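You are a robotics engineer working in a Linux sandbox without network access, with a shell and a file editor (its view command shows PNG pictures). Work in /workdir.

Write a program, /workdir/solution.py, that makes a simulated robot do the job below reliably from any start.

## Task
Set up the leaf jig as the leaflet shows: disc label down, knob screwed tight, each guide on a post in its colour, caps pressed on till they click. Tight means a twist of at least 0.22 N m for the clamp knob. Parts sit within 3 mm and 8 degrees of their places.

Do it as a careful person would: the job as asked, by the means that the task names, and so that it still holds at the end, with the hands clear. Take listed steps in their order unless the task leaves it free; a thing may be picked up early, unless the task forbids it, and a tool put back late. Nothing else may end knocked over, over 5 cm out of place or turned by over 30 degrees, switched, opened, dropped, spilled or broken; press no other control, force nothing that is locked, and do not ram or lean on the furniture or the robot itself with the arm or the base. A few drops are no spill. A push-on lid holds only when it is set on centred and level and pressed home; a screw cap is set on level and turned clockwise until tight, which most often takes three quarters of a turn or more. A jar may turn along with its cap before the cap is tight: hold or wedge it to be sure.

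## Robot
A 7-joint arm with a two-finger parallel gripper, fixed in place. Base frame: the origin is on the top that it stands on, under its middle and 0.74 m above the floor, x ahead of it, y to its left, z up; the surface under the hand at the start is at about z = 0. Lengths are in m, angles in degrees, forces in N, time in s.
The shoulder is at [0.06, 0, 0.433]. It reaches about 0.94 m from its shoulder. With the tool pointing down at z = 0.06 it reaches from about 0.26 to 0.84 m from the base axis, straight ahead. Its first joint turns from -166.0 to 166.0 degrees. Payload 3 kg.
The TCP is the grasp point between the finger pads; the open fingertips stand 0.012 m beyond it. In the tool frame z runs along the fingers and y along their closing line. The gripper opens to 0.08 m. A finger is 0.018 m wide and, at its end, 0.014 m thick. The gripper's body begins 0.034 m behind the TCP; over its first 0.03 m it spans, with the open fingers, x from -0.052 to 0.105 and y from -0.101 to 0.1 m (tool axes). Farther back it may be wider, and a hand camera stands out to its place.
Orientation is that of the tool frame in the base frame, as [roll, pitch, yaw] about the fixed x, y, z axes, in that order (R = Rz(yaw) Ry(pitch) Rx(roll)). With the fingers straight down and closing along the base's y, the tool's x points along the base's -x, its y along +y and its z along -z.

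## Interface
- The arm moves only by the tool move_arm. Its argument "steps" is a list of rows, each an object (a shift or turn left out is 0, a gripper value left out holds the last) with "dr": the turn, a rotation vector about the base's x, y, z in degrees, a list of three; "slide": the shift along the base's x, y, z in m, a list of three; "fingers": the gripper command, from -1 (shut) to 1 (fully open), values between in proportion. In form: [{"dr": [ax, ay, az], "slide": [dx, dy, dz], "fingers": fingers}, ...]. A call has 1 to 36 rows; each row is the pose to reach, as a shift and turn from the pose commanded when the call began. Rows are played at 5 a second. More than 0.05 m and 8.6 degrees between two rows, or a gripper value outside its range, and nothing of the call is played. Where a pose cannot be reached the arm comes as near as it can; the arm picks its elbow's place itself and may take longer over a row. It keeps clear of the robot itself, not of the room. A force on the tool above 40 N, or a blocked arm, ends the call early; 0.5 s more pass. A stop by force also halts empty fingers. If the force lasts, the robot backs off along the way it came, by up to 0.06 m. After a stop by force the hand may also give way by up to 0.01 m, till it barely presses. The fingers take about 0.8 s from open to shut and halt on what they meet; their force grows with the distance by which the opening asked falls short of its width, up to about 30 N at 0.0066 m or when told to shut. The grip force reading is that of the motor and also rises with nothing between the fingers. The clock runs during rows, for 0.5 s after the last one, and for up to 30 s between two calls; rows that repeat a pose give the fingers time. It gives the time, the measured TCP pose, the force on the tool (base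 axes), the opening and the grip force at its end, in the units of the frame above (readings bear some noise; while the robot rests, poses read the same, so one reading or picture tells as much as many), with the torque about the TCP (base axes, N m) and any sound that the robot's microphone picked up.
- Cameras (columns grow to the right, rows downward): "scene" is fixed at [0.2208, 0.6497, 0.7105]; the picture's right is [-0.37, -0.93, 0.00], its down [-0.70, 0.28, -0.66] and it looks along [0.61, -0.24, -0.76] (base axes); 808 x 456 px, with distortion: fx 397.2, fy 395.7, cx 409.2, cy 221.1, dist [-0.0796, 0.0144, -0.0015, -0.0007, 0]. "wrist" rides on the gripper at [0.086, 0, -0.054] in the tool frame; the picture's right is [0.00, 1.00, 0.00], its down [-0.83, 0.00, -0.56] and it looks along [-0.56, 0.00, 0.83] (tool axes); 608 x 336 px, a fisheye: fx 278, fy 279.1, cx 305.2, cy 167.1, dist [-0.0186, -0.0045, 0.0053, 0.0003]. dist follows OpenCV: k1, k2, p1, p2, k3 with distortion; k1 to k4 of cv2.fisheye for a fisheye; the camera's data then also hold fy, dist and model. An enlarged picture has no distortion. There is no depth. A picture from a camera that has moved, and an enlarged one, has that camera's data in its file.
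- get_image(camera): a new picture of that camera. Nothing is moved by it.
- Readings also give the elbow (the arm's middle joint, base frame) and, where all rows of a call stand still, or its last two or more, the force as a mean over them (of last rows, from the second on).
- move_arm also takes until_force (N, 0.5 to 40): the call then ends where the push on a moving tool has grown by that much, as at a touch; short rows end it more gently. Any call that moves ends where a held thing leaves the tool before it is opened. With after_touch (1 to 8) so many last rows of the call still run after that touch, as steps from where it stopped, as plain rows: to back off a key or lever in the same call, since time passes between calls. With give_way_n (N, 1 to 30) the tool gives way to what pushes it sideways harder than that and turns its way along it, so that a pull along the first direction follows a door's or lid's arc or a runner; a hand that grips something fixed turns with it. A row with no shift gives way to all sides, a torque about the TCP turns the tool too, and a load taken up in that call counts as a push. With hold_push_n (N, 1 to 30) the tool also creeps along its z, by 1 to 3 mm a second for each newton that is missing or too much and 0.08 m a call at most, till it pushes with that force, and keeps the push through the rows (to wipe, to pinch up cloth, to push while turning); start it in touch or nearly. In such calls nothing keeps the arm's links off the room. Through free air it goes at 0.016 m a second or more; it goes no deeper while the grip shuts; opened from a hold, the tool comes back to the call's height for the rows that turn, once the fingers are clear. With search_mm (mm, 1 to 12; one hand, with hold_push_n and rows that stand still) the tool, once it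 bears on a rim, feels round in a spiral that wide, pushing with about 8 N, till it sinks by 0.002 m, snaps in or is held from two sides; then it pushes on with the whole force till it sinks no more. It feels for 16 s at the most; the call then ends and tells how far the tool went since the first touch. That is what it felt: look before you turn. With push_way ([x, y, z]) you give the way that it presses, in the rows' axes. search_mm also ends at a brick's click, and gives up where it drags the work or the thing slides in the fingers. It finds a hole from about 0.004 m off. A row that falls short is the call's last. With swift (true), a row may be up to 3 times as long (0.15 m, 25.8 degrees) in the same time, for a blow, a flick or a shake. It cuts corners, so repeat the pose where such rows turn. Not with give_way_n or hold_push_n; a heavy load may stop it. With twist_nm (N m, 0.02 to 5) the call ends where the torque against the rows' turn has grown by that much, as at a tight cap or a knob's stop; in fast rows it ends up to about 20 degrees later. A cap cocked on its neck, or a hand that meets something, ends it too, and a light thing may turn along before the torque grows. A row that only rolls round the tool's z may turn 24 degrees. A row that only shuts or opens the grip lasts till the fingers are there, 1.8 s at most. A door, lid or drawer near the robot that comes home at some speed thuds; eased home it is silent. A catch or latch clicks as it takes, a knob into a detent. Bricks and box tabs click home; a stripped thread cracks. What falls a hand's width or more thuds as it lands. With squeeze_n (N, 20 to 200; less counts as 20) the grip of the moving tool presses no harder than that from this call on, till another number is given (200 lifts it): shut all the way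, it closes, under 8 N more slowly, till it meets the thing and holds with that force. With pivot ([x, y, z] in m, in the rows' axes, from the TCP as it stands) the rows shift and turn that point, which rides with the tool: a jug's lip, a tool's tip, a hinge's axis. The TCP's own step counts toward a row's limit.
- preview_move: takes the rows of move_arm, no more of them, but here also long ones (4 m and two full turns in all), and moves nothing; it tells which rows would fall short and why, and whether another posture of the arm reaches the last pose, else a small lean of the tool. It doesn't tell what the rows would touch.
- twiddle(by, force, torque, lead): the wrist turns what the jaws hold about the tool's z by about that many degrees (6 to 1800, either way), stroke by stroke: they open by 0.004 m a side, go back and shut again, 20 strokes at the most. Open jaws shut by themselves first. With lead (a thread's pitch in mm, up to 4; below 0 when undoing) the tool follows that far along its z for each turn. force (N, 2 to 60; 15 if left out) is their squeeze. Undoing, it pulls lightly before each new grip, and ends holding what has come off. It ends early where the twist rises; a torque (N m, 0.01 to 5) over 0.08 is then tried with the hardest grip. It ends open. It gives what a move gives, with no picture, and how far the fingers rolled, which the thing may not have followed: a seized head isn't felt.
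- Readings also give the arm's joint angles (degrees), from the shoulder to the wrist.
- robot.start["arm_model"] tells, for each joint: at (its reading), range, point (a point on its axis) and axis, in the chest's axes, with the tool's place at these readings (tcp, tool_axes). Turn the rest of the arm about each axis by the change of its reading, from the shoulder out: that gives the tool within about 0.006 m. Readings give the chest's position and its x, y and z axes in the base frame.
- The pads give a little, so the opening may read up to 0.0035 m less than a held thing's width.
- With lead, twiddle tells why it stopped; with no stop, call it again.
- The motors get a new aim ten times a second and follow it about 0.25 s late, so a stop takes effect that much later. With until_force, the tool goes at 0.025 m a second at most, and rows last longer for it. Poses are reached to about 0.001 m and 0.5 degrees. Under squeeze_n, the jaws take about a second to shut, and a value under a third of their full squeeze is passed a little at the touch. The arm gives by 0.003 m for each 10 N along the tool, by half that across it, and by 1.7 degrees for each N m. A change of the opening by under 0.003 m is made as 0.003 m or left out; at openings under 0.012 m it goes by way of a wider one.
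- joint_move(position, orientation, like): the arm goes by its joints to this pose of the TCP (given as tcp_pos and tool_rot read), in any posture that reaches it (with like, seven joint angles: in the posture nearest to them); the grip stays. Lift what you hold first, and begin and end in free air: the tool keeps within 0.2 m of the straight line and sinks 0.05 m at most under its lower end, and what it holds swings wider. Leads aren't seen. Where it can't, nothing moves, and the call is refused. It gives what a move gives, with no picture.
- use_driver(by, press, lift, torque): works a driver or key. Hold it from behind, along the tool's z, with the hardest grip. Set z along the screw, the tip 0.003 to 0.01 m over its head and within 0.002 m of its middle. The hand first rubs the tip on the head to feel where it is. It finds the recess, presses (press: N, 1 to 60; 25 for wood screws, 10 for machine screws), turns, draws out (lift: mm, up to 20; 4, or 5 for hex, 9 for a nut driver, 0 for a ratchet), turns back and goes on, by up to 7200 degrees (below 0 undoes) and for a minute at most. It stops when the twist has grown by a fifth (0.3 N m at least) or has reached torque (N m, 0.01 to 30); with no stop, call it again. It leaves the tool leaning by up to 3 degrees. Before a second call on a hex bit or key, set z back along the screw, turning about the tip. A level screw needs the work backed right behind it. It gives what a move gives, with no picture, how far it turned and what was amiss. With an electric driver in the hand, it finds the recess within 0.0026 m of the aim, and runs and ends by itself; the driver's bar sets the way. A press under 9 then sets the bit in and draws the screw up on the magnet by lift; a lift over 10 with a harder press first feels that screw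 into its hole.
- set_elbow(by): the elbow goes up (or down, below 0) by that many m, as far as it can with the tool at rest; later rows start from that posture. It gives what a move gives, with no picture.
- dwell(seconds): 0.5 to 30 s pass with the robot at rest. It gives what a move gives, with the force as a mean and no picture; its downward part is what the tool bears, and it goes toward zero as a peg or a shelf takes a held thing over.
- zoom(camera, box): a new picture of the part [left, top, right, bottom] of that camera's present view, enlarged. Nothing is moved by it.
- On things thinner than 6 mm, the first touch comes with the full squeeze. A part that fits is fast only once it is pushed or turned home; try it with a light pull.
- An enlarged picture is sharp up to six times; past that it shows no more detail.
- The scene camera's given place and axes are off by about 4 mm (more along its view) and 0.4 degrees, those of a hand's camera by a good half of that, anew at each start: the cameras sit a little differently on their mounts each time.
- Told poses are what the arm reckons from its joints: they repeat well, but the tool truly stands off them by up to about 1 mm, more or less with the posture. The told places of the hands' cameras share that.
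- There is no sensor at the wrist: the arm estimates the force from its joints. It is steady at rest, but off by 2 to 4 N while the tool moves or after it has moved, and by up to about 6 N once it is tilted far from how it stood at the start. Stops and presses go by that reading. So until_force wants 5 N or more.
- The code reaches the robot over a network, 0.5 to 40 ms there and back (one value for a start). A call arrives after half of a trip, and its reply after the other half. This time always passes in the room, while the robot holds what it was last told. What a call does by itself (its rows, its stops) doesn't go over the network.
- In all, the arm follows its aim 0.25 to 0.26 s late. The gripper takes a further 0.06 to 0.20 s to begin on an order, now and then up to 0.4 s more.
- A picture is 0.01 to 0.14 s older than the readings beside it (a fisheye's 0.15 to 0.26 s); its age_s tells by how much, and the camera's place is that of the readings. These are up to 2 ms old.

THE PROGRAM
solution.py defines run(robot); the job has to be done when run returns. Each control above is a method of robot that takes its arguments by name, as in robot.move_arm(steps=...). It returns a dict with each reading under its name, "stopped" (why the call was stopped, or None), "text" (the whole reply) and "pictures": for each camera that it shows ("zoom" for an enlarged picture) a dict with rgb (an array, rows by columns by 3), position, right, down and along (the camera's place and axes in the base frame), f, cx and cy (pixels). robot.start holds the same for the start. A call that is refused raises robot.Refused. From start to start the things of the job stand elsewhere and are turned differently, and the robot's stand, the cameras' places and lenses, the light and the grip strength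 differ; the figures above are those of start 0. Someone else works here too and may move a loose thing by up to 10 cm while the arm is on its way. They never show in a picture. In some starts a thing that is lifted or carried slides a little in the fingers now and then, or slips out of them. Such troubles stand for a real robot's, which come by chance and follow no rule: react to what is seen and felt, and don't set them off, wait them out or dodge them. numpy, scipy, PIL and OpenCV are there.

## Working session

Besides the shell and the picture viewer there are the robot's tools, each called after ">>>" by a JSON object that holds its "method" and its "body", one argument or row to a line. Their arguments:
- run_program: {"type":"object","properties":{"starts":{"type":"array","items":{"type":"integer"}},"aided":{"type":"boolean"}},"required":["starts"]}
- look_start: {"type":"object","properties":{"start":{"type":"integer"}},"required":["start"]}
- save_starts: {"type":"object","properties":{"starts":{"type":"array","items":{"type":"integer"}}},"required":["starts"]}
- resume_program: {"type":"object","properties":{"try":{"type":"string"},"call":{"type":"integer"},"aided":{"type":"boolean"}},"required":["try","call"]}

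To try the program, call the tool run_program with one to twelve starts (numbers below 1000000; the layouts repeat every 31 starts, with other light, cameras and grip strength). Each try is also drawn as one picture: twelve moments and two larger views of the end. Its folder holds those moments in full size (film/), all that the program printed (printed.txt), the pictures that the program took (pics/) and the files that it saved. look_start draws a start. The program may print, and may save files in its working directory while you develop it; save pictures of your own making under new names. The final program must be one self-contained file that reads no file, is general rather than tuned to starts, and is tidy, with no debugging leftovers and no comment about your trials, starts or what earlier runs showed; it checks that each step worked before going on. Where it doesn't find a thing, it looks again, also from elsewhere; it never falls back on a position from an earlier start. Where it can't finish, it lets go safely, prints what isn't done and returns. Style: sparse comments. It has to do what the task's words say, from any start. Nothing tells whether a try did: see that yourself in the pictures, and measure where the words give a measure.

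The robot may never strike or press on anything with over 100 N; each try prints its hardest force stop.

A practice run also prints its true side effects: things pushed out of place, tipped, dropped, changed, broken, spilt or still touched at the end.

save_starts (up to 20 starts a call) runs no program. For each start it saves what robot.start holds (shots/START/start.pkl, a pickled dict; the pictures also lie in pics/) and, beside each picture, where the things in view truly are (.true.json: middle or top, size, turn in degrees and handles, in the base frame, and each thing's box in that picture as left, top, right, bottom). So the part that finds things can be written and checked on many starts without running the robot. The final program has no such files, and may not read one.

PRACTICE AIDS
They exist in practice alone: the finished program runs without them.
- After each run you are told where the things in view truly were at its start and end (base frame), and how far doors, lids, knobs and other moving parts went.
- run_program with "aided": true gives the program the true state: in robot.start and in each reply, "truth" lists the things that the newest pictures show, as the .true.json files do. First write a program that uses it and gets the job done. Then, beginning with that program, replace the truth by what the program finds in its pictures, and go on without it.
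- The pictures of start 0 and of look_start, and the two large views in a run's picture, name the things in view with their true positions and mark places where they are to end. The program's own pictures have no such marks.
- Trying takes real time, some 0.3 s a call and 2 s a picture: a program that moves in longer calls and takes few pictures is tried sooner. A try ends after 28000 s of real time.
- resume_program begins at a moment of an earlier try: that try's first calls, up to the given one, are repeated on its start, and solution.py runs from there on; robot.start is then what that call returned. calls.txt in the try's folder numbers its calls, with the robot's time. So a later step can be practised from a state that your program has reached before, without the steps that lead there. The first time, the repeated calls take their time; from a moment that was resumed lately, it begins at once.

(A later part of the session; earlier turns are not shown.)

```bash
cd /workdir && cat src/40_arm.py src/50_room.py
```

```text
# ---------------------------------------------------------------- the arm

Held = namedtuple("Held", "kind pose width")


class Arm:
    """Moves and pictures, with track kept of the commanded pose and of the part in the hand."""

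    def __init__(self, robot):
        self.robot, self.eye, self.held = robot, Eye(robot.start), None
        self.note(robot.start)

    def note(self, reply, goal=None):
        """Takes in a reply and tells whether the tool got to the goal."""
        self.reply, self.pose, self.width = reply, tool_pose(reply), reply["width"]
        self.joints = vec(*reply["joint angles"])
        arrived = (goal is not None and not reply["stopped"] and norm(goal.p - self.pose.p) < 1.5 * MM
                   and norm(goal.turn_to(self.pose)) < 1.5)
        self.aim = goal if arrived else self.pose
        return arrived

    def line(self, goal, step=0.03, **options):
        shift, spin = goal.p - self.aim.p, self.aim.turn_to(goal)
        count = int(min(35, max(norm(shift) / step, norm(spin) / 6) + 1))
        shares = [*np.arange(1, count + 1) / count, 1]
        rows = [{"slide": (shift * share).tolist(), "dr": (spin * share).tolist()} for share in shares]
        return self.note(self.robot.move_arm(steps=rows, **options), goal)

    def expect(self, goal):
        if self.reply["stopped"] or norm(goal.p - self.pose.p) > 5 * MM or norm(goal.turn_to(self.pose)) > 4:
            raise Trouble(f"the arm didn't get there ({self.reply['stopped'] or 'it fell short'})")

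    def go(self, goal, step=0.03):
        if norm(goal.p - self.aim.p) > 0.1 * MM or norm(goal.turn_to(self.aim)) > 0.1:
            self.line(goal, step)
            self.expect(goal)

    def feel(self, goal):
        """Goes slowly, and stops at a touch."""
        return self.line(goal, 4 * MM, until_force=7)

    def rise(self, by, step=0.015):
        self.go(self.aim.shifted(by * Z), step)

    def jump(self, goal, posture):
        orientation = Rotation.from_matrix(goal.R).as_euler("xyz", degrees=True)
        self.note(self.robot.joint_move(position=goal.p.tolist(), orientation=orientation.tolist(),
                                        like=posture.tolist()), goal)
        self.expect(goal)

    def reaches(self, goal):
        rows = [{"slide": (goal.p - self.aim.p).tolist(), "dr": self.aim.turn_to(goal).tolist()}]
        return not self.robot.preview_move(steps=rows).get("would fall short")

    def fingers(self, *widths):
        rows = [{"fingers": float(np.clip(width / 0.04 - 1, -1, 1))} for width in widths]
        self.note(self.robot.move_arm(steps=rows), self.aim)

    def press(self, force, **options):
        """Pushes straight down, and tells whether something clicked."""
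        self.note(self.robot.move_arm(steps=[{}] * 3, hold_push_n=force, push_way=[0, 0, -1], **options))
        return self.clicked

    @property
    def clicked(self):
        return any(sound in str(self.reply.get("heard")) for sound in ("snap", "click"))

    @property
    def lost_hold(self):
        return self.held is not None and abs(self.width - self.held.width) > min(6 * MM, self.held.width / 2)

    @property
    def load(self):
        return norm(vec(*self.reply["ft_force"]))

    @property
    def carried(self):
        hand = [(hand_shape(round(self.width / MM)), self.pose)]
        return hand + [(self.held.kind.shape, self.pose @ self.held.pose)] if self.held else hand

    @property
    def outline(self):
        """Points on the hand and on what it holds, in the tool's frame."""
        load = [self.held.pose @ corners(self.held.kind.shape)[::3]] if self.held else []
        return np.vstack([HAND_POINTS, finger_points(self.width), *load])

    def rest(self):
        self.note(self.robot.dwell(seconds=0.5), self.aim)

    def wide(self):
        self.rest()
        return View(self.robot.get_image(camera="wrist")["pictures"]["wrist"], self.eye, self.pose, self.carried)

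    def zoom(self, point, half):
        lens = View(self.robot.start["pictures"]["wrist"], self.eye, self.pose, [])
        reach = int(min(half * lens.scale(point), lens.size[1] / 2 - 1))
        middle = np.clip(lens.pixels(point), reach, lens.size - reach).astype(int)
        self.rest()
        reply = self.robot.zoom(camera="wrist", box=[*(middle - reach).tolist(), *(middle + reach).tolist()])
        return View(reply["pictures"]["zoom"], self.eye, self.pose, self.carried)


# ---------------------------------------------------------------- the room

OVERHEAD, ASLANT, LOW = -34, 0, 18


def poses_of(poses):
    return np.array([pose.p for pose in poses]), np.array([pose.R for pose in poses])


class Room:
    """What is known of the table, and the ways in which the arm gets about over it and looks at it."""

    LEVELS = (0.1, 0.13, 0.17, 0.22, 0.28, 0.34, 0.42)

    def __init__(self, arm, chain):
        self.arm, self.chain, self.random = arm, chain, np.random.default_rng(0)
        self.carved, self.relief = (Relief(vec(0.35, 0.3, 0), 0.75, 5 * MM) for _ in range(2))
        self.table = self.jig = self.rack = self.leaflet = None
        self.seated, self.doubts, self.leads = [], [], {kind.name: [] for kind in LOOSE_KINDS}

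    @property
    def fixed(self):
        return [(JIG, self.jig)] + [(seat.kind.shape, self.jig @ seat.pose) for seat in self.seated]

    def known_scenes(self):
        scenes = [self.fixed] if self.jig else []
        scenes += [[(LEAFLET, self.leaflet)]] if self.leaflet else []
        return scenes + ([[(LABEL, self.rack @ IN_RACK), (RACK, self.rack)]] if self.rack else [])

    def redraw(self):
        """Beyond the table's edges there is air near the robot, and farther out there may be a wall."""
        height = np.where(morph(self.table, cv2.MORPH_DILATE, 11), self.carved.height, 1)
        height[~morph(self.table, cv2.MORPH_ERODE, 2) & (self.carved.distance(0 * X) < 0.66)] = 0
        self.relief.set(np.where(box_distance(self.relief.cells, *STAND) == 0, STAND[1][2], height))
        for scene in self.known_scenes():
            self.relief.stamp(scene)

    def headroom(self, points, p, R, margin):
        return self.relief.gap(carry(p, R, points), margin).min(1)

    def arm_headroom(self, postures):
        centres, radii = self.chain.spheres(postures)
        return self.relief.gap(centres[:, :, None] + radii[:, None, None] * BALL, 0.02).min((1, 2))

    def postures(self, poses):
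        """A posture for each tool pose, and a cost that also counts the room and the way there."""
        postures, cost = self.chain.solve(poses)
        gap = self.arm_headroom(postures)
        cost += np.abs(postures - self.arm.joints).mean(1) / 150 + np.maximum(0, 1 - gap / 0.03)
        return postures, np.where(gap > 0.005, cost, np.inf)

    def routes(self, goal, posture):
        """Ways up, across by the joints and down again, the low and direct ones first."""
        chain, detours = self.chain, 0.12 * towards(np.arange(0, 360, 60))
        for level in self.LEVELS:
            ends = [end.shifted(max(0, level - end.p[2]) * Z) for end in (self.arm.aim, goal)]
            (first, last), reached = chain.descend(np.array([self.arm.joints, posture]), *poses_of(ends), 12)
            if reached.all():
                yield ends, [first, last]
                middles = np.tile((first + last) / 2, (len(detours), 1))
                p, R = chain.forward(middles)[:2]
                vias, reached = chain.descend(middles, p + detours + max(0, level - p[0, 2]) * Z, R, 12)
                yield from ((ends, [first, via, last]) for via in vias[reached])

    def leeway(self, stops):
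        path, outline = np.linspace(stops[:-1], stops[1:], 40).reshape(-1, 7), self.arm.outline
        p, R = self.chain.forward(path)[:2]
        return min(self.headroom(outline, p, R, 0.02).min(), self.arm_headroom(path).min(),
                   carry(p, R, outline)[..., 2].min() - 0.045, self.chain.clearance(path).min() + 0.01)

    def try_travel(self, goal, posture):
        """Goes by the first route that is well clear, else by the clearest; stays and says so if there is none."""
        arm, best, route = self.arm, 0, None
        for ends, stops in self.routes(goal, posture):
            gap = self.leeway(stops)
            if gap > best:
                best, route = gap + 2 * MM, (ends, stops)
            if gap > 0.02:
                break
        if route is None:
            return False
        ends, stops = route
        path = np.vstack([np.linspace(a, b, 2 + int(np.abs(b - a).max() / 90))[1:] for a, b in zip(stops, stops[1:])])
        arm.go(ends[0])
        for p, R, via in zip(*self.chain.forward(path)[:2], path[:-1]):
            arm.jump(Pose(p, R), via)
        arm.jump(ends[1], path[-1])
        arm.go(goal)
        return True

    def travel(self, goal, posture):
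        if not self.try_travel(goal, posture):
            raise Trouble("there is no clear way")

    def visit(self, point, leans, facing=None):
        """Takes the camera to one viewpoint on a point for each lean, from sides that differ."""
        mount, yaws = self.arm.eye.mount, np.arange(0, 360, 30) + self.random.uniform(0, 30)
        options = np.array(list(product(yaws, set(leans), (0.25, 0.33, 0.42))))
        R = tool_down(options[:, 0], options[:, 1])
        ways = -R @ mount.R[:, 2]
        p = point + ways * options[:, 2:] - R @ mount.p
        poses, sight = [Pose(*pair) for pair in zip(p, R)], point + ways[:, None] * np.linspace(0.035, 0.2, 24)[:, None]
        postures, cost = self.postures(poses)
        cost += 4 * options[:, 2] + (self.relief.gap(sight, 0) < 0).sum(1)
        cost[(self.headroom(self.arm.outline, p, R, 0.03) < 0.03) | (p[:, 2] < 0.15)] = np.inf
        if facing is not None:
            cost[ways @ facing < 0.3] = np.inf
        for lean in leans:
            wish = cost + 4 * (options[:, 1] != lean)
            best = next((k for k in np.argsort(wish)[:5]
                         if np.isfinite(wish[k]) and self.try_travel(poses[k], postures[k])), None)
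            if best is None:
                raise Trouble("there is no room to look")
            yield
            cost += 5 * np.maximum(0, 1 - angle(ways, ways[best]) / 65) ** 2

    def survey(self):
        """Pictures of the whole table, taken from above all that may stand on it."""
        arm, views, level = self.arm, [], 0.34
        arm.go(arm.aim.shifted(max(0, level - arm.aim.p[2]) * Z))
        bearings = np.arange(-30, 101, 26) + (0 if self.table is None else self.random.uniform(-10, 10))
        for side in (-1, 1):
            poses = [Pose(flat(self.chain.shoulder) + 0.43 * towards(bearing) + level * Z,
                          tool_down(bearing + 105 * side, -12)) for bearing in bearings[::-side]]
            for pose, posture, cost in zip(poses, *self.chain.solve(poses)):
                if np.isfinite(cost) and self.try_travel(pose, posture):
                    views.append(arm.wide())
        arm.eye.balance(views)
        self.carved.set(np.full(self.carved.height.shape, TALL))
        for view in views:
            self.carved.carve(view)
        green = np.argwhere(morph(self.carved.height == 0, cv2.MORPH_OPEN, 4))[:, ::-1].astype(np.int32)
        if len(green) < 100:
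            raise Trouble("the table wasn't seen")
        self.table = cv2.fillConvexPoly(np.zeros(self.carved.height.shape, np.uint8), cv2.convexHull(green), 1) > 0
        self.redraw()
        return views

    def on_table(self, point):
        return self.table.flat[self.relief.distance(point).argmin()]

    def gather_leads(self, view):
        for kind in LOOSE_KINDS:
            self.leads[kind.name] = [(place, likeness) for place, likeness in self.leads[kind.name]
                                     if np.isinf(view.sample(view.floor, place, np.inf))]
            self.leads[kind.name] += [lead for lead in view.blobs(kind, self.fixed) if self.on_table(lead[0])]

    def glance(self):
        view = self.arm.wide()
        self.carved.carve(view)
        self.gather_leads(view)
        self.redraw()
        return view

    def forget(self, point, radius):
        """Gives up what was known of the free space near a point, for new views to carve it."""
        near = self.carved.distance(point) < radius
        self.carved.set(np.where(near, np.maximum(self.carved.height, 0.055), self.carved.height))

    def best_lead(self, kind):
        """The likeliest place of a loose part of that kind, or None."""
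        if not self.leads[kind.name]:
            return None
        places, likeness = (np.array(column) for column in zip(*self.leads[kind.name]))
        votes = np.minimum((norm(places[:, None] - places) < 0.018) @ likeness, 2) + likeness
        for name, place in self.doubts:
            votes[(name == kind.name) & (norm(flat(places - place)) < 0.025)] *= 0.15
        return places[votes.argmax()] if votes.max() > 0.08 else None

    def suspect(self, kind, place):
        self.leads[kind.name].append((vec(*place[:2], 0.017), 4))

    def drop_leads(self, point):
        for name, leads in self.leads.items():
            self.leads[name] = [lead for lead in leads if norm(flat(lead[0] - point)) > 0.035]

    def find_leaflet(self, views):
        guess = max((scan(view, LEAFLET_PROBES, range(0, 360, 4), 8 * MM) for view in views), key=lambda f: f.score)
        front = guess.pose @ (0.09 * X)
        near = sorted(views, key=lambda view: angle(view.camera.R[:, 2], front - view.camera.p))[:4]
        found = fit(LEAFLET, guess.pose, near, [15, 15, 0.1, 0.01, 0.01, 5], (16, 10, 6, 3))
        self.leaflet = found.pose if guess.score > 0.7 else None
        self.redraw()

    def hunches(self, views, probes, yaws):
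        """Up to three places on the table that match the probes, with the view that showed each."""
        found = []
        for guess, view in sorted(((scan(view, probes, yaws), view) for view in views), key=lambda g: -g[0].score):
            if self.on_table(guess.pose.p) and all(norm(guess.pose.p - pose.p) > 0.04 for pose, _ in found):
                found.append((guess.pose, view))
        return found[:3]

    def find_jig(self, views):
        """Finds the jig, and by it the camera's true place on the hand."""
        eye = self.arm.eye
        for pose, _ in self.hunches(views, JIG_PROBES, range(0, 180, 6)):
            middle, mount = pose.p + 0.025 * Z, eye.mount
            close = [self.arm.zoom(middle, 0.12) for _ in self.visit(middle, [OVERHEAD] + [ASLANT] * 4 + [LOW])]
            pose = fit(JIG, pose, close, [10, 10, 0.01, 0.01, 0.01, 10], (10, 6, 4)).pose

            def sightings(x):
                return [Sighting(view, view.hand @ mount.nudged(x, mount.p), JIG, pose.nudged(x[6:], pose.p),
                                 view.carried) for view in close]

            x, scores = refine(sightings, [2, 2, 2, 0.3, 0.3, 0.3, 5, 5, 0.3, 0.01, 0.01, 3], (6, 4, 2, 1, 0.7))
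            if scores.mean() > 0.5:
                eye.mount, self.jig = mount.nudged(x, mount.p), pose.nudged(x[6:], pose.p)
                return self.redraw()
        raise Trouble("the jig wasn't found")

    def follow_jig(self, views):
        """Lays the jig on new views, and gives how far it turns out to have moved."""
        def refit(pose):
            return fit(JIG, pose, views, [5, 5, 0.01, 0.01, 0.01, 4], (7, 4, 2, 1, 0.7), self.fixed[1:])

        found = refit(self.jig)
        if found.score < 0.5:
            yaw = heading(self.jig.R[:, 0])
            found = refit(scan(self.arm.wide(), JIG_PROBES, yaw + np.arange(-88, 90, 4)).pose)
        if found.score < 0.5:
            raise Trouble("the jig is out of sight")
        moved = norm(found.pose @ (POST_RADIUS * X) - self.jig @ (POST_RADIUS * X))
        self.jig = found.pose
        self.redraw()
        return moved

    def fit_rack(self, pose, views):
        found = fit(LABEL, pose @ IN_RACK, views, [6, 8, 1.5, 0.01, 2, 8], (10, 6, 3, 2, 1), [(RACK, pose)], pose.R)
        return Fit(found.pose @ IN_RACK.inverse, found.score)

    def find_disc(self, views):
        """Finds the disc in its rack, with x out of the label."""
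        for pose, view in self.hunches(views, DISC_PROBES, range(0, 360, 8)):
            if (view.camera.p - pose.p) @ pose.R[:, 0] < 0:
                pose = pose.turned(turn(Z, 180), pose.p)
            middle = pose @ IN_RACK.p
            close = []
            for _ in self.visit(middle, [ASLANT, LOW, ASLANT], pose.R[:, 0]):
                self.glance()
                close.append(self.arm.zoom(middle, 0.09))
            found = self.fit_rack(pose, close)
            if found.score > 0.5:
                self.rack = found.pose
                return self.redraw()
        raise Trouble("the disc wasn't found in its rack")

    def free_spots(self, near):
        """Places on the bare table with room all round, the best first."""
        room = ndimage.distance_transform_edt(self.table & (self.relief.height == 0)) * self.relief.step
        cost = (np.maximum(0, 0.11 - room) * 12 + self.relief.distance(near)
                + 3 * np.abs(self.relief.distance(self.chain.shoulder) - 0.5))
        cost, spots = np.where(room > 0.05, cost, np.inf), []
        while len(spots) < 4 and np.isfinite(cost.min()):
            spots.append(self.relief.cells.reshape(-1, 3)[cost.argmin()])
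            cost[self.relief.distance(spots[-1]) < 0.06] = np.inf
        return spots
```

```bash
cd /workdir && cat src/60_grasp.py; cat dev/mk.sh dev/trace.py dev/replay.py dev/tr.sh
```

```text
# ---------------------------------------------------------------- grasps

Grasp = namedtuple("Grasp", "pose way width opening in_hand cost")
LEANS = np.arange(-45, 28, 4)
HOVER = 45 * MM


def slant(in_hand):
    """The angle between a held part's axis and the fingers."""
    return angle(in_hand.R[:, 2], -Z)


def landing_tilts(in_hand):
    """How far from upright a held part is at each lean that the hand can take on the table."""
    return angle(tool_down(0, LEANS) @ in_hand.R[:, 2], Z)


def fits_seat(in_hand):
    return slant(in_hand) < 8


def grasp_frames(kind, pose):
    """For each grip and lean: the tool's axes if the pads lay flat on the part, its true axes, and the way in."""
    for grip in kind.grips:
        across = pose.R @ grip.across
        roll = 90 - angle(across, Z)
        if abs(roll) > 42:
            continue
        down = unit(across * across[2] - Z)
        upright = np.column_stack([np.cross(across, down), across, down])
        axis = -pose.R[:, 2] @ upright
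        for ease in [0] + [np.clip(roll, -12, 12)] * int(abs(roll) > 6):
            eased = upright @ turn(X, ease)
            for lean in [np.degrees(np.arctan2(-axis[0], axis[2])), *np.arange(-45, 31, 7.5)]:
                if abs(lean) < 50:
                    yield grip, upright @ turn(Y, -lean), eased @ turn(Y, -lean), eased[:, 2], abs(ease), abs(lean)


def surroundings(kind, pose, views, room):
    """A fine map of what stands round a part, without the part itself."""
    local = Relief(pose.p, 0.06, MM)
    for view in views:
        local.carve(view)
    own = morph(np.isfinite(local.surface([(kind.shape, pose)])), cv2.MORPH_DILATE, 2.5)
    floor = 0 if (pose @ corners(kind.shape))[:, 2].min() < BOARD / 2 else BOARD
    coarse = -room.relief.gap(local.cells, 0)
    height = np.where(local.height < TALL, local.height, coarse)
    local.set(np.where(own, np.minimum(height, floor), height))
    for scene in room.known_scenes():
        local.stamp(scene)
    return local


def crowding(points, local, room, margins):
    """A cost for each set of points by the widest (side, top) margin that it keeps, infinite if it keeps none."""
    cost, inside = np.zeros(len(points)), local.holds(points)
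    for (side, top), price in zip(margins, (np.inf, 1.0, 0.3)):
        gap = np.where(inside, local.gap(points, side * MM), room.relief.gap(points, side * MM))
        cost[gap.min(1) < top * MM] += price
    return cost


def plan_grasps(kind, pose, views, room):
    """The clear grasps on a part, with a cost mostly for the regrasps that each would leave."""
    if kind.is_round and angle(pose.R[:, 2], Z) % 178 > 2:
        level = unit(np.cross(Z, pose.R[:, 2]))
        pose = Pose(pose.p, np.column_stack([level, np.cross(pose.R[:, 2], level), pose.R[:, 2]]))
    local, grasps = surroundings(kind, pose, views, room), []
    variants = np.array(list(product(kind.depths, (0, -3.5, 3.5), (7, 4, 2.5)))) * MM
    offsets = variants[:, 1:2] * X - variants[:, :1] * Z
    habit = np.array([sum(c) for c in product((0, 0.1, 0.2), (0, 0.7, 0.7), (0, 0.3, 0.9))])
    for grip, flush, R, way, ease, lean in grasp_frames(kind, pose):
        middle, openings = pose @ grip.middle, grip.width + 2 * variants[:, 2]
        p = middle + offsets @ R.T
        shut, hand = (p[:, None] + points @ R.T for points in (finger_points(grip.width + MM), HAND_POINTS))
        tips = shut + np.sign(finger_points(MM)[:, 1:2]) * R[:, 1] * variants[:, None, 2:]
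        cost = (habit + ease / 12 + (lean / 45) ** 2 + crowding(shut, local, room, [(0, 0.5)])
                + crowding(np.hstack([tips, tips - 0.015 * way]), local, room, [(1, 0.8), (3, 1.2), (5, 1.5)])
                + crowding(np.hstack([hand, hand - HOVER * way]), local, room, [(8, 3), (15, 6), (25, 10)]))
        if not kind.is_round:
            on_part = pose.inverse @ (middle + (np.hstack([shut, hand]) - middle) @ R @ flush.T)
            cost[((on_part[..., 0] > 10.4 * MM) & (on_part[..., 2] < 2.2 * MM)).any(1)] = np.inf
        k = cost.argmin()
        if np.isfinite(cost[k]):
            in_hand = Pose(middle + flush @ offsets[k], flush).inverse @ pose
            regrasps = np.interp(landing_tilts(in_hand).min(), (0, 15, 30, 55, 105, 125, 180),
                                 (1, 1.03, 1.3, 2, 2.05, 2.6, 3))
            cost[k] += slant(in_hand) / 8 if fits_seat(in_hand) else 5 * regrasps
            grasps.append(Grasp(Pose(p[k], R), way, grip.width, openings[k], in_hand, cost[k]))
    return grasps
#!/bin/bash
cd /workdir
if [ "$1" = final ]; then cat src/*.py > solution.py; else cat src/*.py dev/trace.py "$@" > solution.py; fi
python3 -c "import ast;ast.parse(open('/workdir/solution.py').read())"; wc -l solution.py


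# ======== DEV TRACE
import time as _time, pickle as _pickle, traceback as _tb, functools as _ft
np.set_printoptions(suppress=True, precision=1, linewidth=200)
_log = []; _rec = []; _S = dict(n=0, truth=None, depth=0, fits=[])
def _say(*a): _log.append(f"{_S['n']:4d} " + ' ' * _S['depth'] + ' '.join(str(x) for x in a))
def _f(x):
    if isinstance(x, Fit): return f'Fit({_f(x.pose)} s={x.score:.2f})'
    if isinstance(x, Pose): return f'<{x.p / MM} tilt {angle(x.R[:, 2], Z):.1f}@{heading(x.R[:, 2]):.0f} x@{heading(x.R[:, 0]):.1f}>'
    if isinstance(x, (Kind, Seat)): return x.name
    if isinstance(x, Grasp): return f'Grasp({_f(x.pose)} open {x.opening / MM:.0f} inhand {_f(x.in_hand)} cost {x.cost:.2f})'
    if isinstance(x, View): return 'V'
    if isinstance(x, np.ndarray): return str(x / MM) if x.shape == (3,) else str(x.round()) if x.size < 9 else 'arr'
    if isinstance(x, (list, tuple)): return '[' + ','.join(_f(y) for y in x) + ']' if len(x) < 5 and not (x and isinstance(x[0], Solid)) else f'[{len(x)}]'
    if isinstance(x, float): return f'{x:.4f}'
    return str(x) if isinstance(x, (int, str, bool, type(None))) else type(x).__name__
def _wrap(owner, name, quiet=False):
    fn = owner[name] if isinstance(owner, dict) else getattr(owner, name)
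    @_ft.wraps(fn)
    def w(*a, **k):
        if not quiet: _say('>', name, *[_f(x) for x in a[1:]])
        _S['depth'] += 1; t = _time.process_time()
        try: r = fn(*a, **k)
        except Exception as e:
            _S['depth'] -= 1; _say('!', name, repr(e)[:300]); raise
        _S['depth'] -= 1
        if r is not None: _say('=', name, _f(r), f'{_time.process_time() - t:.1f}s')
        if name == 'recognise' and r.pose is not None and _S['truth']:
            c = r.pose @ ((corners(a[0].shape).max(0) + corners(a[0].shape).min(0)) / 2)
            t = min(_S['truth'], key=lambda t: norm(vec(*t['centre']) - c)); _say('  truth', t['name'], (c - t['centre']) / MM, t.get('tilt'))
        if name == 'find_jig': _say('  jig', _f(a[0].jig), 'mount', a[0].arm.eye.mount.p / MM)
        if name == 'find_leaflet': _say('  leaflet', _f(a[0].leaflet))
        if name == 'check_hold': _say('  held', _f(a[0].arm.held.pose))
        return r
    if isinstance(owner, dict): owner[name] = w
    else: setattr(owner, name, w)
for _n, _v in list(vars(Job).items()):
    if callable(_v) and not _n.startswith('_') and _n not in ('open_seats', 'persist', 'work', 'mount_part', 'mount_disc'): _wrap(Job, _n)
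for _n in ('find_jig', 'find_leaflet', 'find_disc', 'survey'): _wrap(Room, _n)
for _n in ('follow_jig', 'best_lead', 'hunches', 'fit_rack'): _wrap(Room, _n, True)
for _n in ('recognise', 'plan_grasps'): _wrap(globals(), _n, True)
_fit0 = fit
def fit(shape, pose, views, *a, **k):
    r = _fit0(shape, pose, views, *a, **k)
    if _tb.extract_stack(limit=2)[0].name not in ('recognise', '<listcomp>'):
        _say('  fit', _f(r), 'moved', (r.pose.p - pose.p) / MM, pose.turn_to(r.pose)); _S['fits'].append((_S['n'], shape, r.pose, views)) if 'REPLAY' in globals() else 0
    return r
class _Robot:
    def __init__(s, robot): s.r = robot; s.start = robot.start; s.Refused = robot.Refused
    def __getattr__(s, name):
        def call(**k):
            _S['n'] += 1
            try: r = getattr(s.r, name)(**k)
            except s.r.Refused as e:
                _rec.append((name, k, str(e))); _say('REFUSED', name, e); raise
            _rec.append((name, k, {a: ({c: {x: y for x, y in p.items() if x != 'rgb'} for c, p in b.items()} if a == 'pictures' else b) for a, b in r.items()}))
            if r.get('truth'): _S['truth'] = r['truth']
            if name in ('move_arm', 'joint_move', 'twiddle'):
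                ex = {a: b for a, b in r.items() if a in ('heard', 'fingers rolled', 'the tool went since the first touch') or 'reach' in a}
                o = {a: b for a, b in k.items() if a not in ('steps', 'position', 'orientation', 'like', 'push_way')}
                _say('.', name, o or '', vec(*r['tcp_pos']) / MM, 'F', vec(*r['ft_force']), 'w', r['width'], r['gripper_force'], 'q', np.round(r['joint angles']).astype(int) if name == 'joint_move' else '', (r['stopped'] or '')[:110], ex or '')
            if name == 'preview_move' and r.get('would fall short'): _say('preview', r['text'])
            return r
        return call
_back0 = Job.back_off
def _back(self):
    _S['troubles'] = _S.get('troubles', 0) + 1
    if _S['troubles'] > _MAXT: raise SystemError('dev abort')
    return _back0(self)
Job.back_off = _back
_MAXT = 6
_run0 = run
def run(robot):
    t = _time.time(); c = _time.process_time()
    _rec.append({a: ({c: {x: y for x, y in p.items() if x != 'rgb'} for c, p in b.items()} if a == 'pictures' else b) for a, b in robot.start.items()})
    try: _run0(_Robot(robot))
    except Exception:
        _say(_tb.format_exc()); print(_tb.format_exc()[-(30 if _S.get('troubles', 0) > _MAXT else 700):])
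        if 'REPLAY' in globals(): raise
    finally:
        print(f"calls {_S['n']} wall {_time.time() - t:.0f} cpu {_time.process_time() - c:.0f}")
        if 'REPLAY' not in globals():
            open('trace.txt', 'w').write('\n'.join(_log) + '\n'); _pickle.dump(_rec, open('replies.pkl', 'wb'))
"""replay.py RUN [stop_call] : feeds recorded replies to the current sources; use from other scripts via play()"""
import pickle,glob,sys,os
REPLAY=True
exec(''.join(open(f).read() for f in sorted(glob.glob('/workdir/src/*.py')))+open('/workdir/dev/trace.py').read())
from util import save
class Stop(BaseException): pass
class Fake:
    class Refused(Exception): pass
    def __init__(s,run,stop):
        s.run=run; s.rec=pickle.load(open(run+'/replies.pkl','rb')); s.n=0; s.stop=stop; s.start=s.fill(s.rec[0],0)
        s.files=sorted((int(os.path.basename(f).split('_')[0]),f) for f in glob.glob(run+'/pics/*.png') if not os.path.basename(f).startswith('000'))
    def fill(s,r,n):
        for c,p in r.get('pictures',{}).items():
            f=f'{s.run}/pics/000_{c}.png' if n==0 else s.files.pop(0)[1]
            p['rgb']=cv2.imread(f)[:,:,::-1].copy()
        return r
    def __getattr__(s,name):
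        def call(**k):
            s.n+=1
            if s.n>s.stop or s.n>=len(s.rec): raise Stop('end')
            nm,kk,r=s.rec[s.n]
            if nm!=name: raise Stop(f'diverged at {s.n}: {name} vs {nm}')
            if isinstance(r,str): raise s.Refused(r)
            return s.fill(r,s.n)
        return call
JOBS=[]
_init=Job.__init__
def _i(self,robot): _init(self,robot); JOBS.append(self)
Job.__init__=_i
def play(run,stop=10**9):
    run=glob.glob(f'/workdir/runs/{run}*')[0]
    try: globals()['run'](Fake(run,stop))
    except Stop as e:
        import sys; print(e); tb=sys.exc_info()[2]; fr={}
        while tb: fr[tb.tb_frame.f_code.co_name]=tb.tb_frame.f_locals; tb=tb.tb_next
        return JOBS[-1],fr
    return JOBS[-1],{}
def heights(r,k=2,top=TALL):
    im=cv2.applyColorMap((np.sqrt(np.minimum(1,r.height/top))*255).astype(np.uint8),cv2.COLORMAP_JET)[::-1,::-1,::-1]
    return cv2.resize(im,None,fx=k,fy=k,interpolation=cv2.INTER_NEAREST)
COL=dict(green=(0,160,0),wood=(200,160,90),white=(255,255,255),red=(255,0,0),bluish=(0,200,255),blue=(0,0,255),brass=(255,255,0),black=(255,0,255))
def lab(v):
    im=np.full(v.rgb.shape,70,np.uint8)
    for k,c in COL.items(): im[v.masks[k]]=c
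    im[~v.open]=v.rgb[~v.open]
    return im
def draw(v,scene,k=1):
    im=cv2.resize(np.clip(v.rgb*1.3,0,255).astype(np.uint8),None,fx=k,fy=k,interpolation=cv2.INTER_CUBIC)
    for shape,pose in scene:
        if pose is None: continue
        pts=visible_outline(shape,pose,[s for s in v.carried if s[0] is not shape],v.camera.p)[0]
        for u in ((v.pixels(pose@pts)+.5)*k-.5).round().astype(int): cv2.circle(im,tuple(int(a) for a in u),1,(255,255,0),-1)
    return im
def show_fits(a,b,cols=4,w=400):
    ims=[]
    for n,shape,pose,views in _S['fits']:
        if a<=n<=b:
            for v in views:
                im=draw(v,[(shape,pose)]); im=cv2.resize(im,(w,w*im.shape[0]//im.shape[1]),interpolation=cv2.INTER_AREA); cv2.putText(im,str(n),(3,14),0,.5,(255,255,0)); ims.append(im)
    save(ims[:cols*3],cols=min(cols,len(ims)))
def tail(n=20,pat=''): print('\n'.join(l[:230] for l in [l for l in _log if pat in l][-n:]))
#!/bin/bash
# tr.sh RUN from to [all]
f=$(ls -d /workdir/runs/$1*)/trace.txt
if [ -z "$4" ]; then awk -v a=$2 -v b=$3 '$1>=a && $1<=b' $f | grep -v "joint_move\|\. move_arm  \[.*q   $\|> find \|= find \|follow_jig\|check_hold\|> let_go\|> hover_over\|> choose_grasp\|> back_off\|! pick\|> close_on" | cut -c1-215
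else awk -v a=$2 -v b=$3 '$1>=a && $1<=b' $f | cut -c1-215; fi
```

```bash
cd /workdir && cat src/70_job.py
```

```text
# ---------------------------------------------------------------- the job

class Job:
    def __init__(self, robot):
        self.robot, self.arm, self.chain = robot, Arm(robot), Chain(robot.start)
        self.room = Room(self.arm, self.chain)
        self.failed_grasps, self.failed_fits = [], 0
        self.pending, self.secured = None, False

    def open_seats(self, seats):
        return [seat for seat in seats if seat not in self.room.seated]

    def persist(self, step, done, tries):
        """Repeats a step until it has done its part."""
        for _ in range(tries):
            if done():
                return
            try:
                step()
            except (Trouble, self.robot.Refused) as trouble:
                print(f"Trying again: {trouble}")
                self.back_off()
        if not done():
            raise Trouble("too many tries failed")

    def back_off(self):
        arm = self.arm
        arm.rest()
        if arm.lost_hold:
            if arm.held.kind is not DISC:
                self.room.suspect(arm.held.kind, arm.pose.p)
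            arm.held = None
        if arm.pose.p[2] < 0.11:
            arm.line(arm.aim.shifted((0.12 - arm.pose.p[2]) * Z), 0.01)

    def get_bearings(self):
        room = self.room
        views = room.survey()
        room.find_leaflet(views)
        if room.jig is None:
            room.find_jig(views)
        for view in views:
            room.gather_leads(view)
        return views

    # ------------------------------------------------------------ taking parts

    def examine(self, kind, lead):
        """Close views of a place, none if it proves bare."""
        room, views = self.room, []
        for _ in room.visit(lead, [OVERHEAD, ASLANT, ASLANT]):
            if not views:
                room.forget(lead, 0.1)
                room.drop_leads(lead)
            wide, patch = room.glance(), lead + grid(range(-16, 17, 2), range(-16, 17, 2), [0])
            if not views and np.isfinite(wide.sample(wide.floor, patch, np.inf)).mean() > 0.95:
                break
            views.append(self.arm.zoom(lead, 0.06))
        return views

    def find(self, kind):
        """A loose part of this kind, with the close views that show it."""
        room = self.room
        taken = [room.jig @ seat.pose.p for seat in room.seated if seat.kind is kind]
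        for _ in range(6):
            lead = room.best_lead(kind)
            if lead is None:
                break
            room.doubts.append((kind.name, lead))
            views = self.examine(kind, lead)
            found = recognise(kind, views, lead, room.fixed)
            if found.score > 0.7 and all(norm(found.pose.p - place) > 5 * MM for place in taken):
                room.doubts.pop()
                return found.pose, views
        self.get_bearings()
        raise Trouble(f"no {kind.name} was found")

    def choose_grasp(self, kind, pose, views):
        room, grasps = self.room, []
        for grasp in plan_grasps(kind, pose, views, room):
            repeats = sum(norm(grasp.pose.p - old.p) < 0.015 and norm(grasp.pose.turn_to(old)) < 25
                          for old in self.failed_grasps)
            grasps.append(grasp._replace(cost=grasp.cost + 2 * repeats))
        grasps.sort(key=lambda grasp: grasp.cost)
        best = (np.inf, None, None)
        while grasps and grasps[0].cost + 1 < best[0]:
            batch, grasps = grasps[:40], grasps[40:]
            postures, cost = room.postures([grasp.pose for grasp in batch])
            hovers = [grasp.pose.shifted(-HOVER * grasp.way) for grasp in batch]
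            postures, reached = self.chain.descend(postures, *poses_of(hovers), 10)
            cost = np.where(reached & (self.chain.clearance(postures) > 0.01), cost, np.inf) + [g.cost for g in batch]
            best = min(best, (cost.min(), batch[cost.argmin()], postures[cost.argmin()]), key=lambda item: item[0])
        if best[1] is None:
            room.doubts.append((kind.name, pose.p))
            raise Trouble(f"there is no clear grasp on the {kind.name}")
        return best[1:]

    def close_on(self, kind, grasp):
        """Goes in by touch from the hover, and shuts the fingers if nothing was in the way."""
        arm = self.arm
        self.failed_grasps.append(grasp.pose)
        if not arm.reaches(grasp.pose):
            raise Trouble(f"the {kind.name} is out of reach that way")
        arm.go(grasp.pose.shifted(-HOVER * grasp.way))
        if not arm.feel(grasp.pose) and (norm(arm.pose.p - grasp.pose.p) > 2 * MM or arm.load > 12):
            raise Trouble(f"the fingers met something on the way to the {kind.name}")
        arm.fingers(0, 0)
        if abs(arm.width - grasp.width + MM) > 3 * MM or arm.load > 25:
            arm.fingers(grasp.opening)
            raise Trouble(f"the fingers didn't close on the {kind.name}")
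        arm.held, self.failed_fits = Held(kind, grasp.in_hand, arm.width), 0
        self.failed_grasps.pop()

    def pick(self, kind):
        arm, room = self.arm, self.room
        pose, views = self.find(kind)
        grasp, posture = self.choose_grasp(kind, pose, views)
        arm.fingers(grasp.opening)
        room.travel(grasp.pose.shifted(-HOVER * grasp.way), posture)
        view = arm.zoom(pose @ corners(kind.shape).mean(0), 0.05)
        now = fit(kind.shape, pose, [view], [2, 2, 0.2, 0.5, 0.5, 2], (3, 2, 1, 0.7), room.fixed)
        if now.score < 0.5 or norm(now.pose.p - pose.p) > 3 * MM:
            room.drop_leads(pose.p)
            room.suspect(kind, pose.p)
            raise Trouble(f"the {kind.name} is no longer where it was")
        self.close_on(kind, grasp._replace(pose=grasp.pose.shifted(now.pose.p - pose.p)))
        room.drop_leads(pose.p)
        arm.go(arm.aim.shifted(-HOVER * grasp.way), 0.01)
        self.check_hold(arm.zoom(arm.pose.p, 0.05))

    def check_hold(self, view):
        """Measures how the part lies in the fingers, and gives how far it has slid."""
        arm = self.arm
        kind, before, _ = arm.held
        if arm.lost_hold:
            raise Trouble(f"the {kind.name} slipped out")
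        view.carried = view.carried[:1]
        found = fit(kind.shape, arm.pose @ before, [view], [2, 0.4, 2, 1, 3, 1 + 9 * kind.is_round],
                    (5, 3, 2, 1, 0.7), axes=arm.pose.R)
        if found.score > 0.5:
            arm.held = arm.held._replace(pose=arm.pose.inverse @ found.pose)
        view.carried = arm.carried
        return norm(arm.held.pose.p - before.p)

    def let_go(self):
        arm = self.arm
        arm.fingers(*(arm.width + vec(4, 8, 14) * MM))
        arm.held = None

    def set_down(self):
        """Puts the held part on a free patch of the table, as near upright as the hand can lean."""
        arm, room = self.arm, self.room
        kind = arm.held.kind
        for spot in room.free_spots((arm.pose.p + room.jig.p) / 2):
            order = np.argsort(landing_tilts(arm.held.pose) + np.abs(LEANS) / 8)
            R = np.array([tool_down(yaw, lean) for lean in LEANS[order] for yaw in range(0, 360, 30)])
            solid = np.vstack([arm.held.pose @ corners(kind.shape), finger_points(arm.width)])
            p = spot - (solid @ R[:, 2].T).min(0)[:, None] * Z
            clear = np.flatnonzero(room.headroom(HAND_POINTS, p, R, 0.02) > 4 * MM)[:24]
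            if len(clear) == 0:
                continue
            poses = [Pose(p[k], R[k]) for k in clear]
            postures, cost = room.postures(poses)
            best = (cost + clear // 12).argmin()
            if np.isinf(cost[best]):
                continue
            room.travel(poses[best].shifted(0.07 * Z), postures[best])
            view = room.glance()
            patch = spot + grid(range(-30, 31, 3), range(-30, 31, 3), [0])
            shown = view.sample(view.open, patch) > 0
            if (view.sample(view.masks["green"], patch[shown]) == 0).sum() > 20:
                room.forget(spot, 0.04)
                room.redraw()
                continue
            arm.go(poses[best].shifted(0.02 * Z))
            arm.feel(poses[best].shifted(-0.5 * MM * Z))
            self.let_go()
            arm.rise(0.07)
            room.forget(spot, 0.04)
            room.redraw()
            room.suspect(kind, spot)
            return
        raise Trouble(f"there is no room to set the {kind.name} down")

    # ------------------------------------------------------------ seating parts

    def hover_over(self, seats):
        """Brings the held part just above the best of these seats; gives the seat and the tool's pose at it."""
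        arm, room = self.arm, self.room
        kind = arm.held.kind
        options = [(seat, seat.pose @ standing(0 * Z, yaw)) for seat in seats
                   for yaw in (range(0, 360, 20) if kind.is_round else [0])]
        poses = [room.jig @ place @ arm.held.pose.inverse for _, place in options]
        postures, cost = room.postures(poses)
        p, R = poses_of(poses)
        cost += sum(room.headroom(HAND_POINTS, p, R, margin) < 5 * MM for margin in (0.005, 0.01, 0.02, 0.03))
        cost += 0.5 * angle(R[:, :, 0], p - room.jig.p) / 180 * (kind is not KNOB)
        if np.isinf(cost.min()):
            raise Trouble(f"the {kind.name}'s seat is out of reach")
        (seat, place), posture = options[cost.argmin()], postures[cost.argmin()]
        above = place.shifted((kind.entry + 0.025) * Z)
        room.travel(room.jig @ above @ arm.held.pose.inverse, posture)
        for _ in range(3):
            view = arm.zoom(arm.pose @ (0.04 * Z), 0.1)
            moved = self.check_hold(view) + room.follow_jig([view])
            if not fits_seat(arm.held.pose):
                raise Trouble(f"the {kind.name} has turned in the fingers")
            if moved < 4 * MM:
                return seat, room.jig @ place @ arm.held.pose.inverse
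            arm.go(room.jig @ above @ arm.held.pose.inverse)
        raise Trouble("the jig or the part keeps moving")

    def lower(self, seats):
        """Lowers the held part on to a seat by touch, pushes a cap till it clicks, and lets go."""
        arm, kind = self.arm, self.arm.held.kind
        self.failed_fits += 1
        seat, home = self.hover_over(seats)
        arm.go(home.shifted((kind.entry + 4 * MM) * Z), 0.01)
        arm.feel(home.shifted(-1.5 * MM * Z))
        slack, clicked = (8 if kind is KNOB else 5.5 if kind is CAP else 1.5) * MM, arm.clicked
        if kind is CAP:
            clicked = clicked or arm.press(25, search_mm=3) or arm.press(30)
        elif arm.pose.p[2] > home.p[2] + slack:
            arm.press(8, search_mm=3)
        if not clicked and arm.pose.p[2] > home.p[2] + slack:
            raise Trouble(f"the {kind.name} didn't go on")
        self.pending, self.secured = seat, clicked or kind in GUIDES.values()
        self.let_go()
        if kind is KNOB:
            self.tighten()
        arm.rise(0.05)

    def tighten(self):
        """From round the knob's head, screws it down until the twist rises."""
        arm = self.arm
        for _ in range(6):
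            arm.fingers(0.046)
            arm.go(Pose(vec(*self.room.jig.p[:2], arm.aim.p[2]), tool_down(heading(arm.pose.R[:, 0]))), 0.005)
            arm.note(self.robot.twiddle(by=720, lead=1, torque=0.3))
            self.secured = "torque asked for" in arm.reply["text"]
            if self.secured:
                break
        arm.fingers(0.05)

    def reach_down_to(self, point):
        """Brings the upright tool to the hover over a point of the jig, and gives its pose at that point."""
        poses = [Pose(point, tool_down(yaw)) for yaw in range(0, 360, 20)]
        postures, cost = self.room.postures(poses)
        cost += sum(self.room.headroom(HAND_POINTS, *poses_of(poses), margin) < 5 * MM for margin in (0.01, 0.03))
        self.room.travel(poses[cost.argmin()].shifted(HOVER * Z), postures[cost.argmin()])
        return poses[cost.argmin()]

    def screw_again(self, foot):
        self.arm.fingers(0.05)
        if not self.arm.feel(self.reach_down_to(foot + 29 * MM * Z)):
            raise Trouble("the fingers met something on the way to the knob")
        if self.secured:
            self.arm.note(self.robot.twiddle(by=-360, lead=-1))
        self.tighten()
        self.arm.rise(0.05)

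    def press_again(self, foot, height):
        """Presses on the cap's top with the fingers shut."""
        arm = self.arm
        arm.fingers(0)
        touch = self.reach_down_to(foot + 26.5 * MM * Z)
        arm.feel(touch.shifted(2 * MM * Z))
        arm.line(touch.shifted(-(height + 0.012) * Z), MM, until_force=33)
        self.secured = True
        arm.rise(0.05)

    def height_over(self, seat):
        """How far above its seat the pictures show the part, or None if they don't show it square on its axis."""
        arm, room, kind = self.arm, self.room, seat.kind
        middle = room.jig @ (0.04 * Z)
        views = [arm.zoom(middle, 0.115) for _ in room.visit(room.jig @ seat.pose.p, [ASLANT, ASLANT])]
        room.follow_jig(views)
        place, slack = room.jig @ seat.pose, [2, 2, 3, 2, 2, 25 if kind.is_round else 4]
        found = max((fit(kind.shape, place.shifted(lift * Z), views, slack, (4, 2.5, 1.5, 1), room.fixed)
                     for lift in np.arange(0, kind.entry, 5 * MM)), key=lambda f: f.score)
        off = found.pose.p - place.p
        label_up = kind is DISC and any(view.sample(view.masks["bluish"], place @ ring(56.4, 0.6)).mean() > 0.3
                                        for view in views)
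        square_on = norm(flat(off)) < 2.5 * MM and alike(kind, found.pose.R, place.R, 7)
        return off[2] if found.score > 0.45 and square_on and not label_up else None

    def finish(self):
        """Looks at the part that was last let go on the jig, and books it or works on it again."""
        room, seat = self.room, self.pending
        height = self.height_over(seat)
        place = room.jig @ seat.pose.p
        if height is not None and height < 2 * MM and self.secured:
            self.pending = None
            room.seated.append(seat)
            room.drop_leads(place)
            room.redraw()
        elif height is not None and seat.kind is KNOB:
            self.screw_again(place + height * Z)
        elif height is not None and seat.kind is CAP:
            self.press_again(place + height * Z, height)
        else:
            self.pending = None
            if seat.kind is not DISC:
                room.suspect(seat.kind, place)
            raise Trouble(f"not seen in place: {seat.name}")

    def mount_part(self, seats):
        held, seats = self.arm.held, self.open_seats(seats)
        if held and fits_seat(held.pose) and self.failed_fits < 2:
            self.lower([seat for seat in seats if seat.kind is held.kind])
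        elif held:
            self.set_down()
        elif self.pending:
            self.finish()
        else:
            self.pick(seats[0].kind)

    # ------------------------------------------------------------ the disc

    def pick_disc(self):
        arm, room = self.arm, self.room
        holds = [Pose(IN_RACK.p + 57 * MM * Z, tool_down(yaw)).inverse @ IN_RACK for yaw in (90, -90)]
        poses = [room.rack @ IN_RACK @ hold.inverse for hold in holds]
        postures, cost = room.postures(poses)
        cost += [self.disc_approach(hold)[0] for hold in holds]
        if np.isinf(cost.min()):
            raise Trouble("the disc is out of reach")
        hold, front = holds[cost.argmin()], room.rack.R[:, 0]
        arm.fingers(0.03)
        room.travel(poses[cost.argmin()].shifted(HOVER * Z + 0.07 * front), postures[cost.argmin()])
        found = room.fit_rack(room.rack, [arm.zoom(room.rack @ IN_RACK.p, 0.09)])
        if found.score < 0.4 or norm(found.pose.p - room.rack.p) > 5 * MM:
            room.rack = None
            raise Trouble("the disc is no longer where it was")
        self.close_on(DISC, Grasp(room.rack @ IN_RACK @ hold.inverse, -Z, 1.2 * MM, 0.03, hold, 0))
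        arm.rise(0.04, 0.008)
        near = room.carved.distance(room.rack.p) < 0.07
        room.carved.set(np.where(near, np.minimum(room.carved.height, 0.046), room.carved.height))
        room.rack = None
        room.redraw()

    def disc_approach(self, hold):
        """The best pose to hang the disc over the spindle from, with the fingers 30 degrees below level."""
        room, poses = self.room, []
        up = np.sign(hold.R[1, 2])
        for yaw in heading(room.jig.R[:, 0]) + np.add.outer(np.arange(45, 360, 90), np.arange(-20, 21, 10)).ravel():
            R = turn(Z, yaw) @ turn(Y, 120) @ turn(Z, 90 * -up)
            poses.append(Pose(room.jig.p + 1.5 * MM * towards(yaw) + 47 * MM * Z - R @ hold.p, R))
        postures, cost = room.postures(poses)
        p, R = poses_of(poses)
        for margin, price in ((0.005, 20), (0.015, 2), (0.03, 1)):
            cost += price * (room.headroom(HAND_POINTS, p, R, margin) < 3 * MM)
        cost += np.tile([0.6, 0.2, 0, 0.2, 0.6], 4)
        return cost.min(), poses[cost.argmin()], postures[cost.argmin()]

    def place_disc(self):
        arm, room = self.arm, self.room
        cost, home, posture = self.disc_approach(arm.held.pose)
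        if cost > 20:
            raise Trouble("there is no room to bring the disc to the jig")
        room.travel(home.shifted(0.06 * Z), posture)
        before = room.jig
        room.follow_jig([arm.wide()])
        home = home.shifted(room.jig.p - before.p)
        arm.go(home.shifted(0.025 * Z))
        arm.feel(home)
        for width in (0.03, 0.055, 0.08):
            arm.fingers(*np.linspace(arm.width + 4 * MM, width, 5))
        arm.held, self.pending, self.secured = None, DISC_SEAT, True
        arm.go(arm.aim.shifted(-0.03 * unit(flat(home.R[:, 2]))), 0.005)
        arm.rise(0.08)

    def mount_disc(self):
        if self.arm.held:
            return self.place_disc()
        if self.pending:
            return self.finish()
        if self.room.rack is None:
            self.room.find_disc(self.get_bearings())
        self.pick_disc()

    def work(self):
        self.persist(self.mount_disc, lambda: not self.open_seats([DISC_SEAT]), 14)
        for seats in ([KNOB_SEAT], GUIDE_SEATS, CAP_SEATS):
            self.persist(lambda: self.mount_part(seats), lambda: not self.open_seats(seats), 16 + 14 * len(seats))


def run(robot):
    job = Job(robot)
    try:
        job.work()
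    except Trouble as trouble:
        print(f"Stopped: {trouble}")
    left = job.open_seats([DISC_SEAT, KNOB_SEAT, *GUIDE_SEATS, *CAP_SEATS])
    print("Not done: " + "; ".join(seat.name for seat in left) if left else "The leaf jig is set up.")
```

View /workdir/start0/pics/000_scene.png

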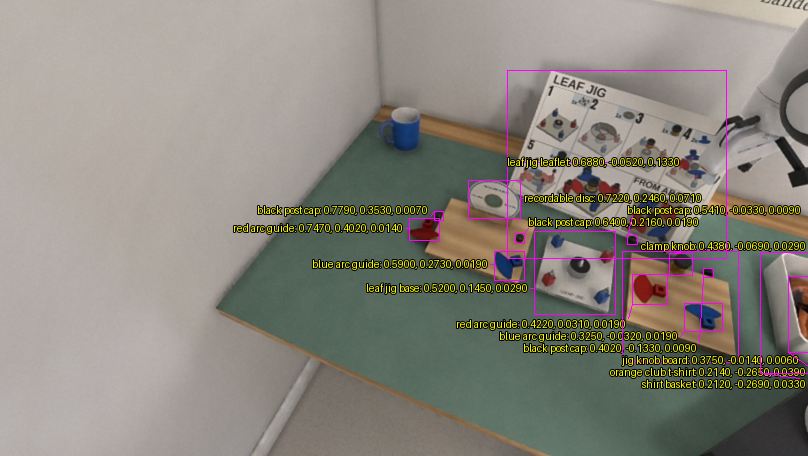

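```bash
cd /workdir && ls; ls runs; ls runs/013_start0 | head -20; ls shots | tr '\n' ' '; ls dev; cat shots/0/pics/000_scene.true.json | head -c 3000
```

```text
dev
pics
runs
shots
solution.py
src
start0
003_start1
004_start1
005_start14
006_start7
007_start18
008_start18
009_start18
010_start0
010_start1
011_start18
012_start18
013_start0
013_start18
013_start7
calls.txt
film
film.png
pics
printed.txt
replies.pkl
solution.py
trace.txt
0 1 10 11 12 13 14 15 16 17 18 19 2 20 21 22 23 24 25 26 27 28 29 3 30 4 5 6 7 8 9 arm0.py
c1.py
cal7.npy
cal7b.npy
e1.py
e2.py
e3.py
e4.py
e5.py
e6.py
geo.py
lib0.py
m1.py
m2.py
m3.py
m4.py
mk.sh
mk0.sh
mont.py
q.py
replay.py
t1.py
t2.py
t3.py
tr.sh
trace.py
util.py
{"time_s": 0.0, "things": [{"name": "leaf jig base", "centre": [0.52, 0.145, 0.029], "size": [0.15, 0.15, 0.059], "yaw": -135.0, "tilt": 0, "foot_top_z": [0.0, 0.059], "box": [534, 231, 615, 314]}, {"name": "recordable disc", "centre": [0.722, 0.246, 0.071], "size": [0.118, 0.118, 0.001], "yaw": 45.0, "tilt": 90, "foot_top_z": [0.012, 0.13], "box": [468, 180, 520, 218]}, {"name": "red arc guide", "centre": [0.747, 0.402, 0.014], "size": [0.062, 0.075, 0.013], "yaw": -46.0, "tilt": 17, "foot_top_z": [-0.006, 0.034], "box": [409, 218, 439, 240]}, {"name": "blue arc guide", "centre": [0.59, 0.273, 0.019], "size": [0.056, 0.075, 0.013], "yaw": -99.0, "tilt": 0, "foot_top_z": [0.012, 0.025], "box": [494, 251, 524, 280]}, {"name": "red arc guide", "centre": [0.422, 0.031, 0.019], "size": [0.062, 0.075, 0.013], "yaw": -132.0, "tilt": 0, "foot_top_z": [0.012, 0.025], "box": [632, 274, 667, 304]}, {"name": "blue arc guide", "centre": [0.325, -0.032, 0.019], "size": [0.056, 0.075, 0.013], "yaw": 144.0, "tilt": 0, "foot_top_z": [0.012, 0.025], "box": [684, 303, 722, 331]}, {"name": "black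 post cap", "centre": [0.779, 0.353, 0.007], "size": [0.018, 0.018, 0.014], "yaw": -5.0, "tilt": 0, "foot_top_z": [0.0, 0.015], "box": [434, 211, 443, 220]}, {"name": "black post cap", "centre": [0.64, 0.216, 0.019], "size": [0.018, 0.018, 0.014], "yaw": -135.0, "tilt": 0, "foot_top_z": [0.012, 0.027], "box": [515, 233, 524, 243]}, {"name": "black post cap", "centre": [0.541, -0.033, 0.009], "size": [0.018, 0.018, 0.014], "yaw": -137.0, "tilt": 88, "foot_top_z": [-0.004, 0.021], "box": [627, 235, 637, 244]}, {"name": "black post cap", "centre": [0.402, -0.133, 0.009], "size": [0.018, 0.018, 0.014], "yaw": -138.0, "tilt": 90, "foot_top_z": [-0.001, 0.019], "box": [703, 268, 713, 277]}, {"name": "clamp knob", "centre": [0.438, -0.069, 0.029], "size": [0.035, 0.035, 0.033], "yaw": 9.0, "tilt": 0, "foot_top_z": [0.012, 0.045], "box": [669, 253, 692, 275]}, {"name": "leaf jig leaflet", "centre": [0.688, -0.052, 0.133], "size": [0.42, 0.193, 0.265], "yaw": -143.0, "tilt": 0, "foot_top_z": [0.0, 0.265], "box": [507, 70, 726, 258]}, {"name": "jig knob board", "centre": [0.375, -0.014, 0.006], "size": [0.21, 0.18, 0.012], "yaw": -135.0, "tilt": 0, "foot_top_z": [0.0, 0.012], "box": [622, 251, 738, 362]}, {"name": "orange club t-shirt", "centre": [0.214, -0.265, 0.039], "corners": [[0.119, -0.224, 0.018], [0.212, -0.371, 0.013], [0.313, -0.307, 0.006], [0.24, -0.166, 0.014]], "top_z": 0.12, "own_corners": [[0.135, -0.208, 0.006], [0.186, -0.283, 0.006], [0.221, -0.362, 0.005], [0.246, -0.182, 0.005]], "lies_open": 0.21, "neck": [0.31, -0.309, 0.015], "box": [788, 276, 838, 352]}, {"name": "shirt basket", "centre": [0.212, -0.269, 0.033], "size": [0.205, 0.225, 0.065], "yaw": -135.0, "tilt": 0, "foot_top_z": [0.0, 0.065], "box": [760, 252, 838, 373]}]}
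```

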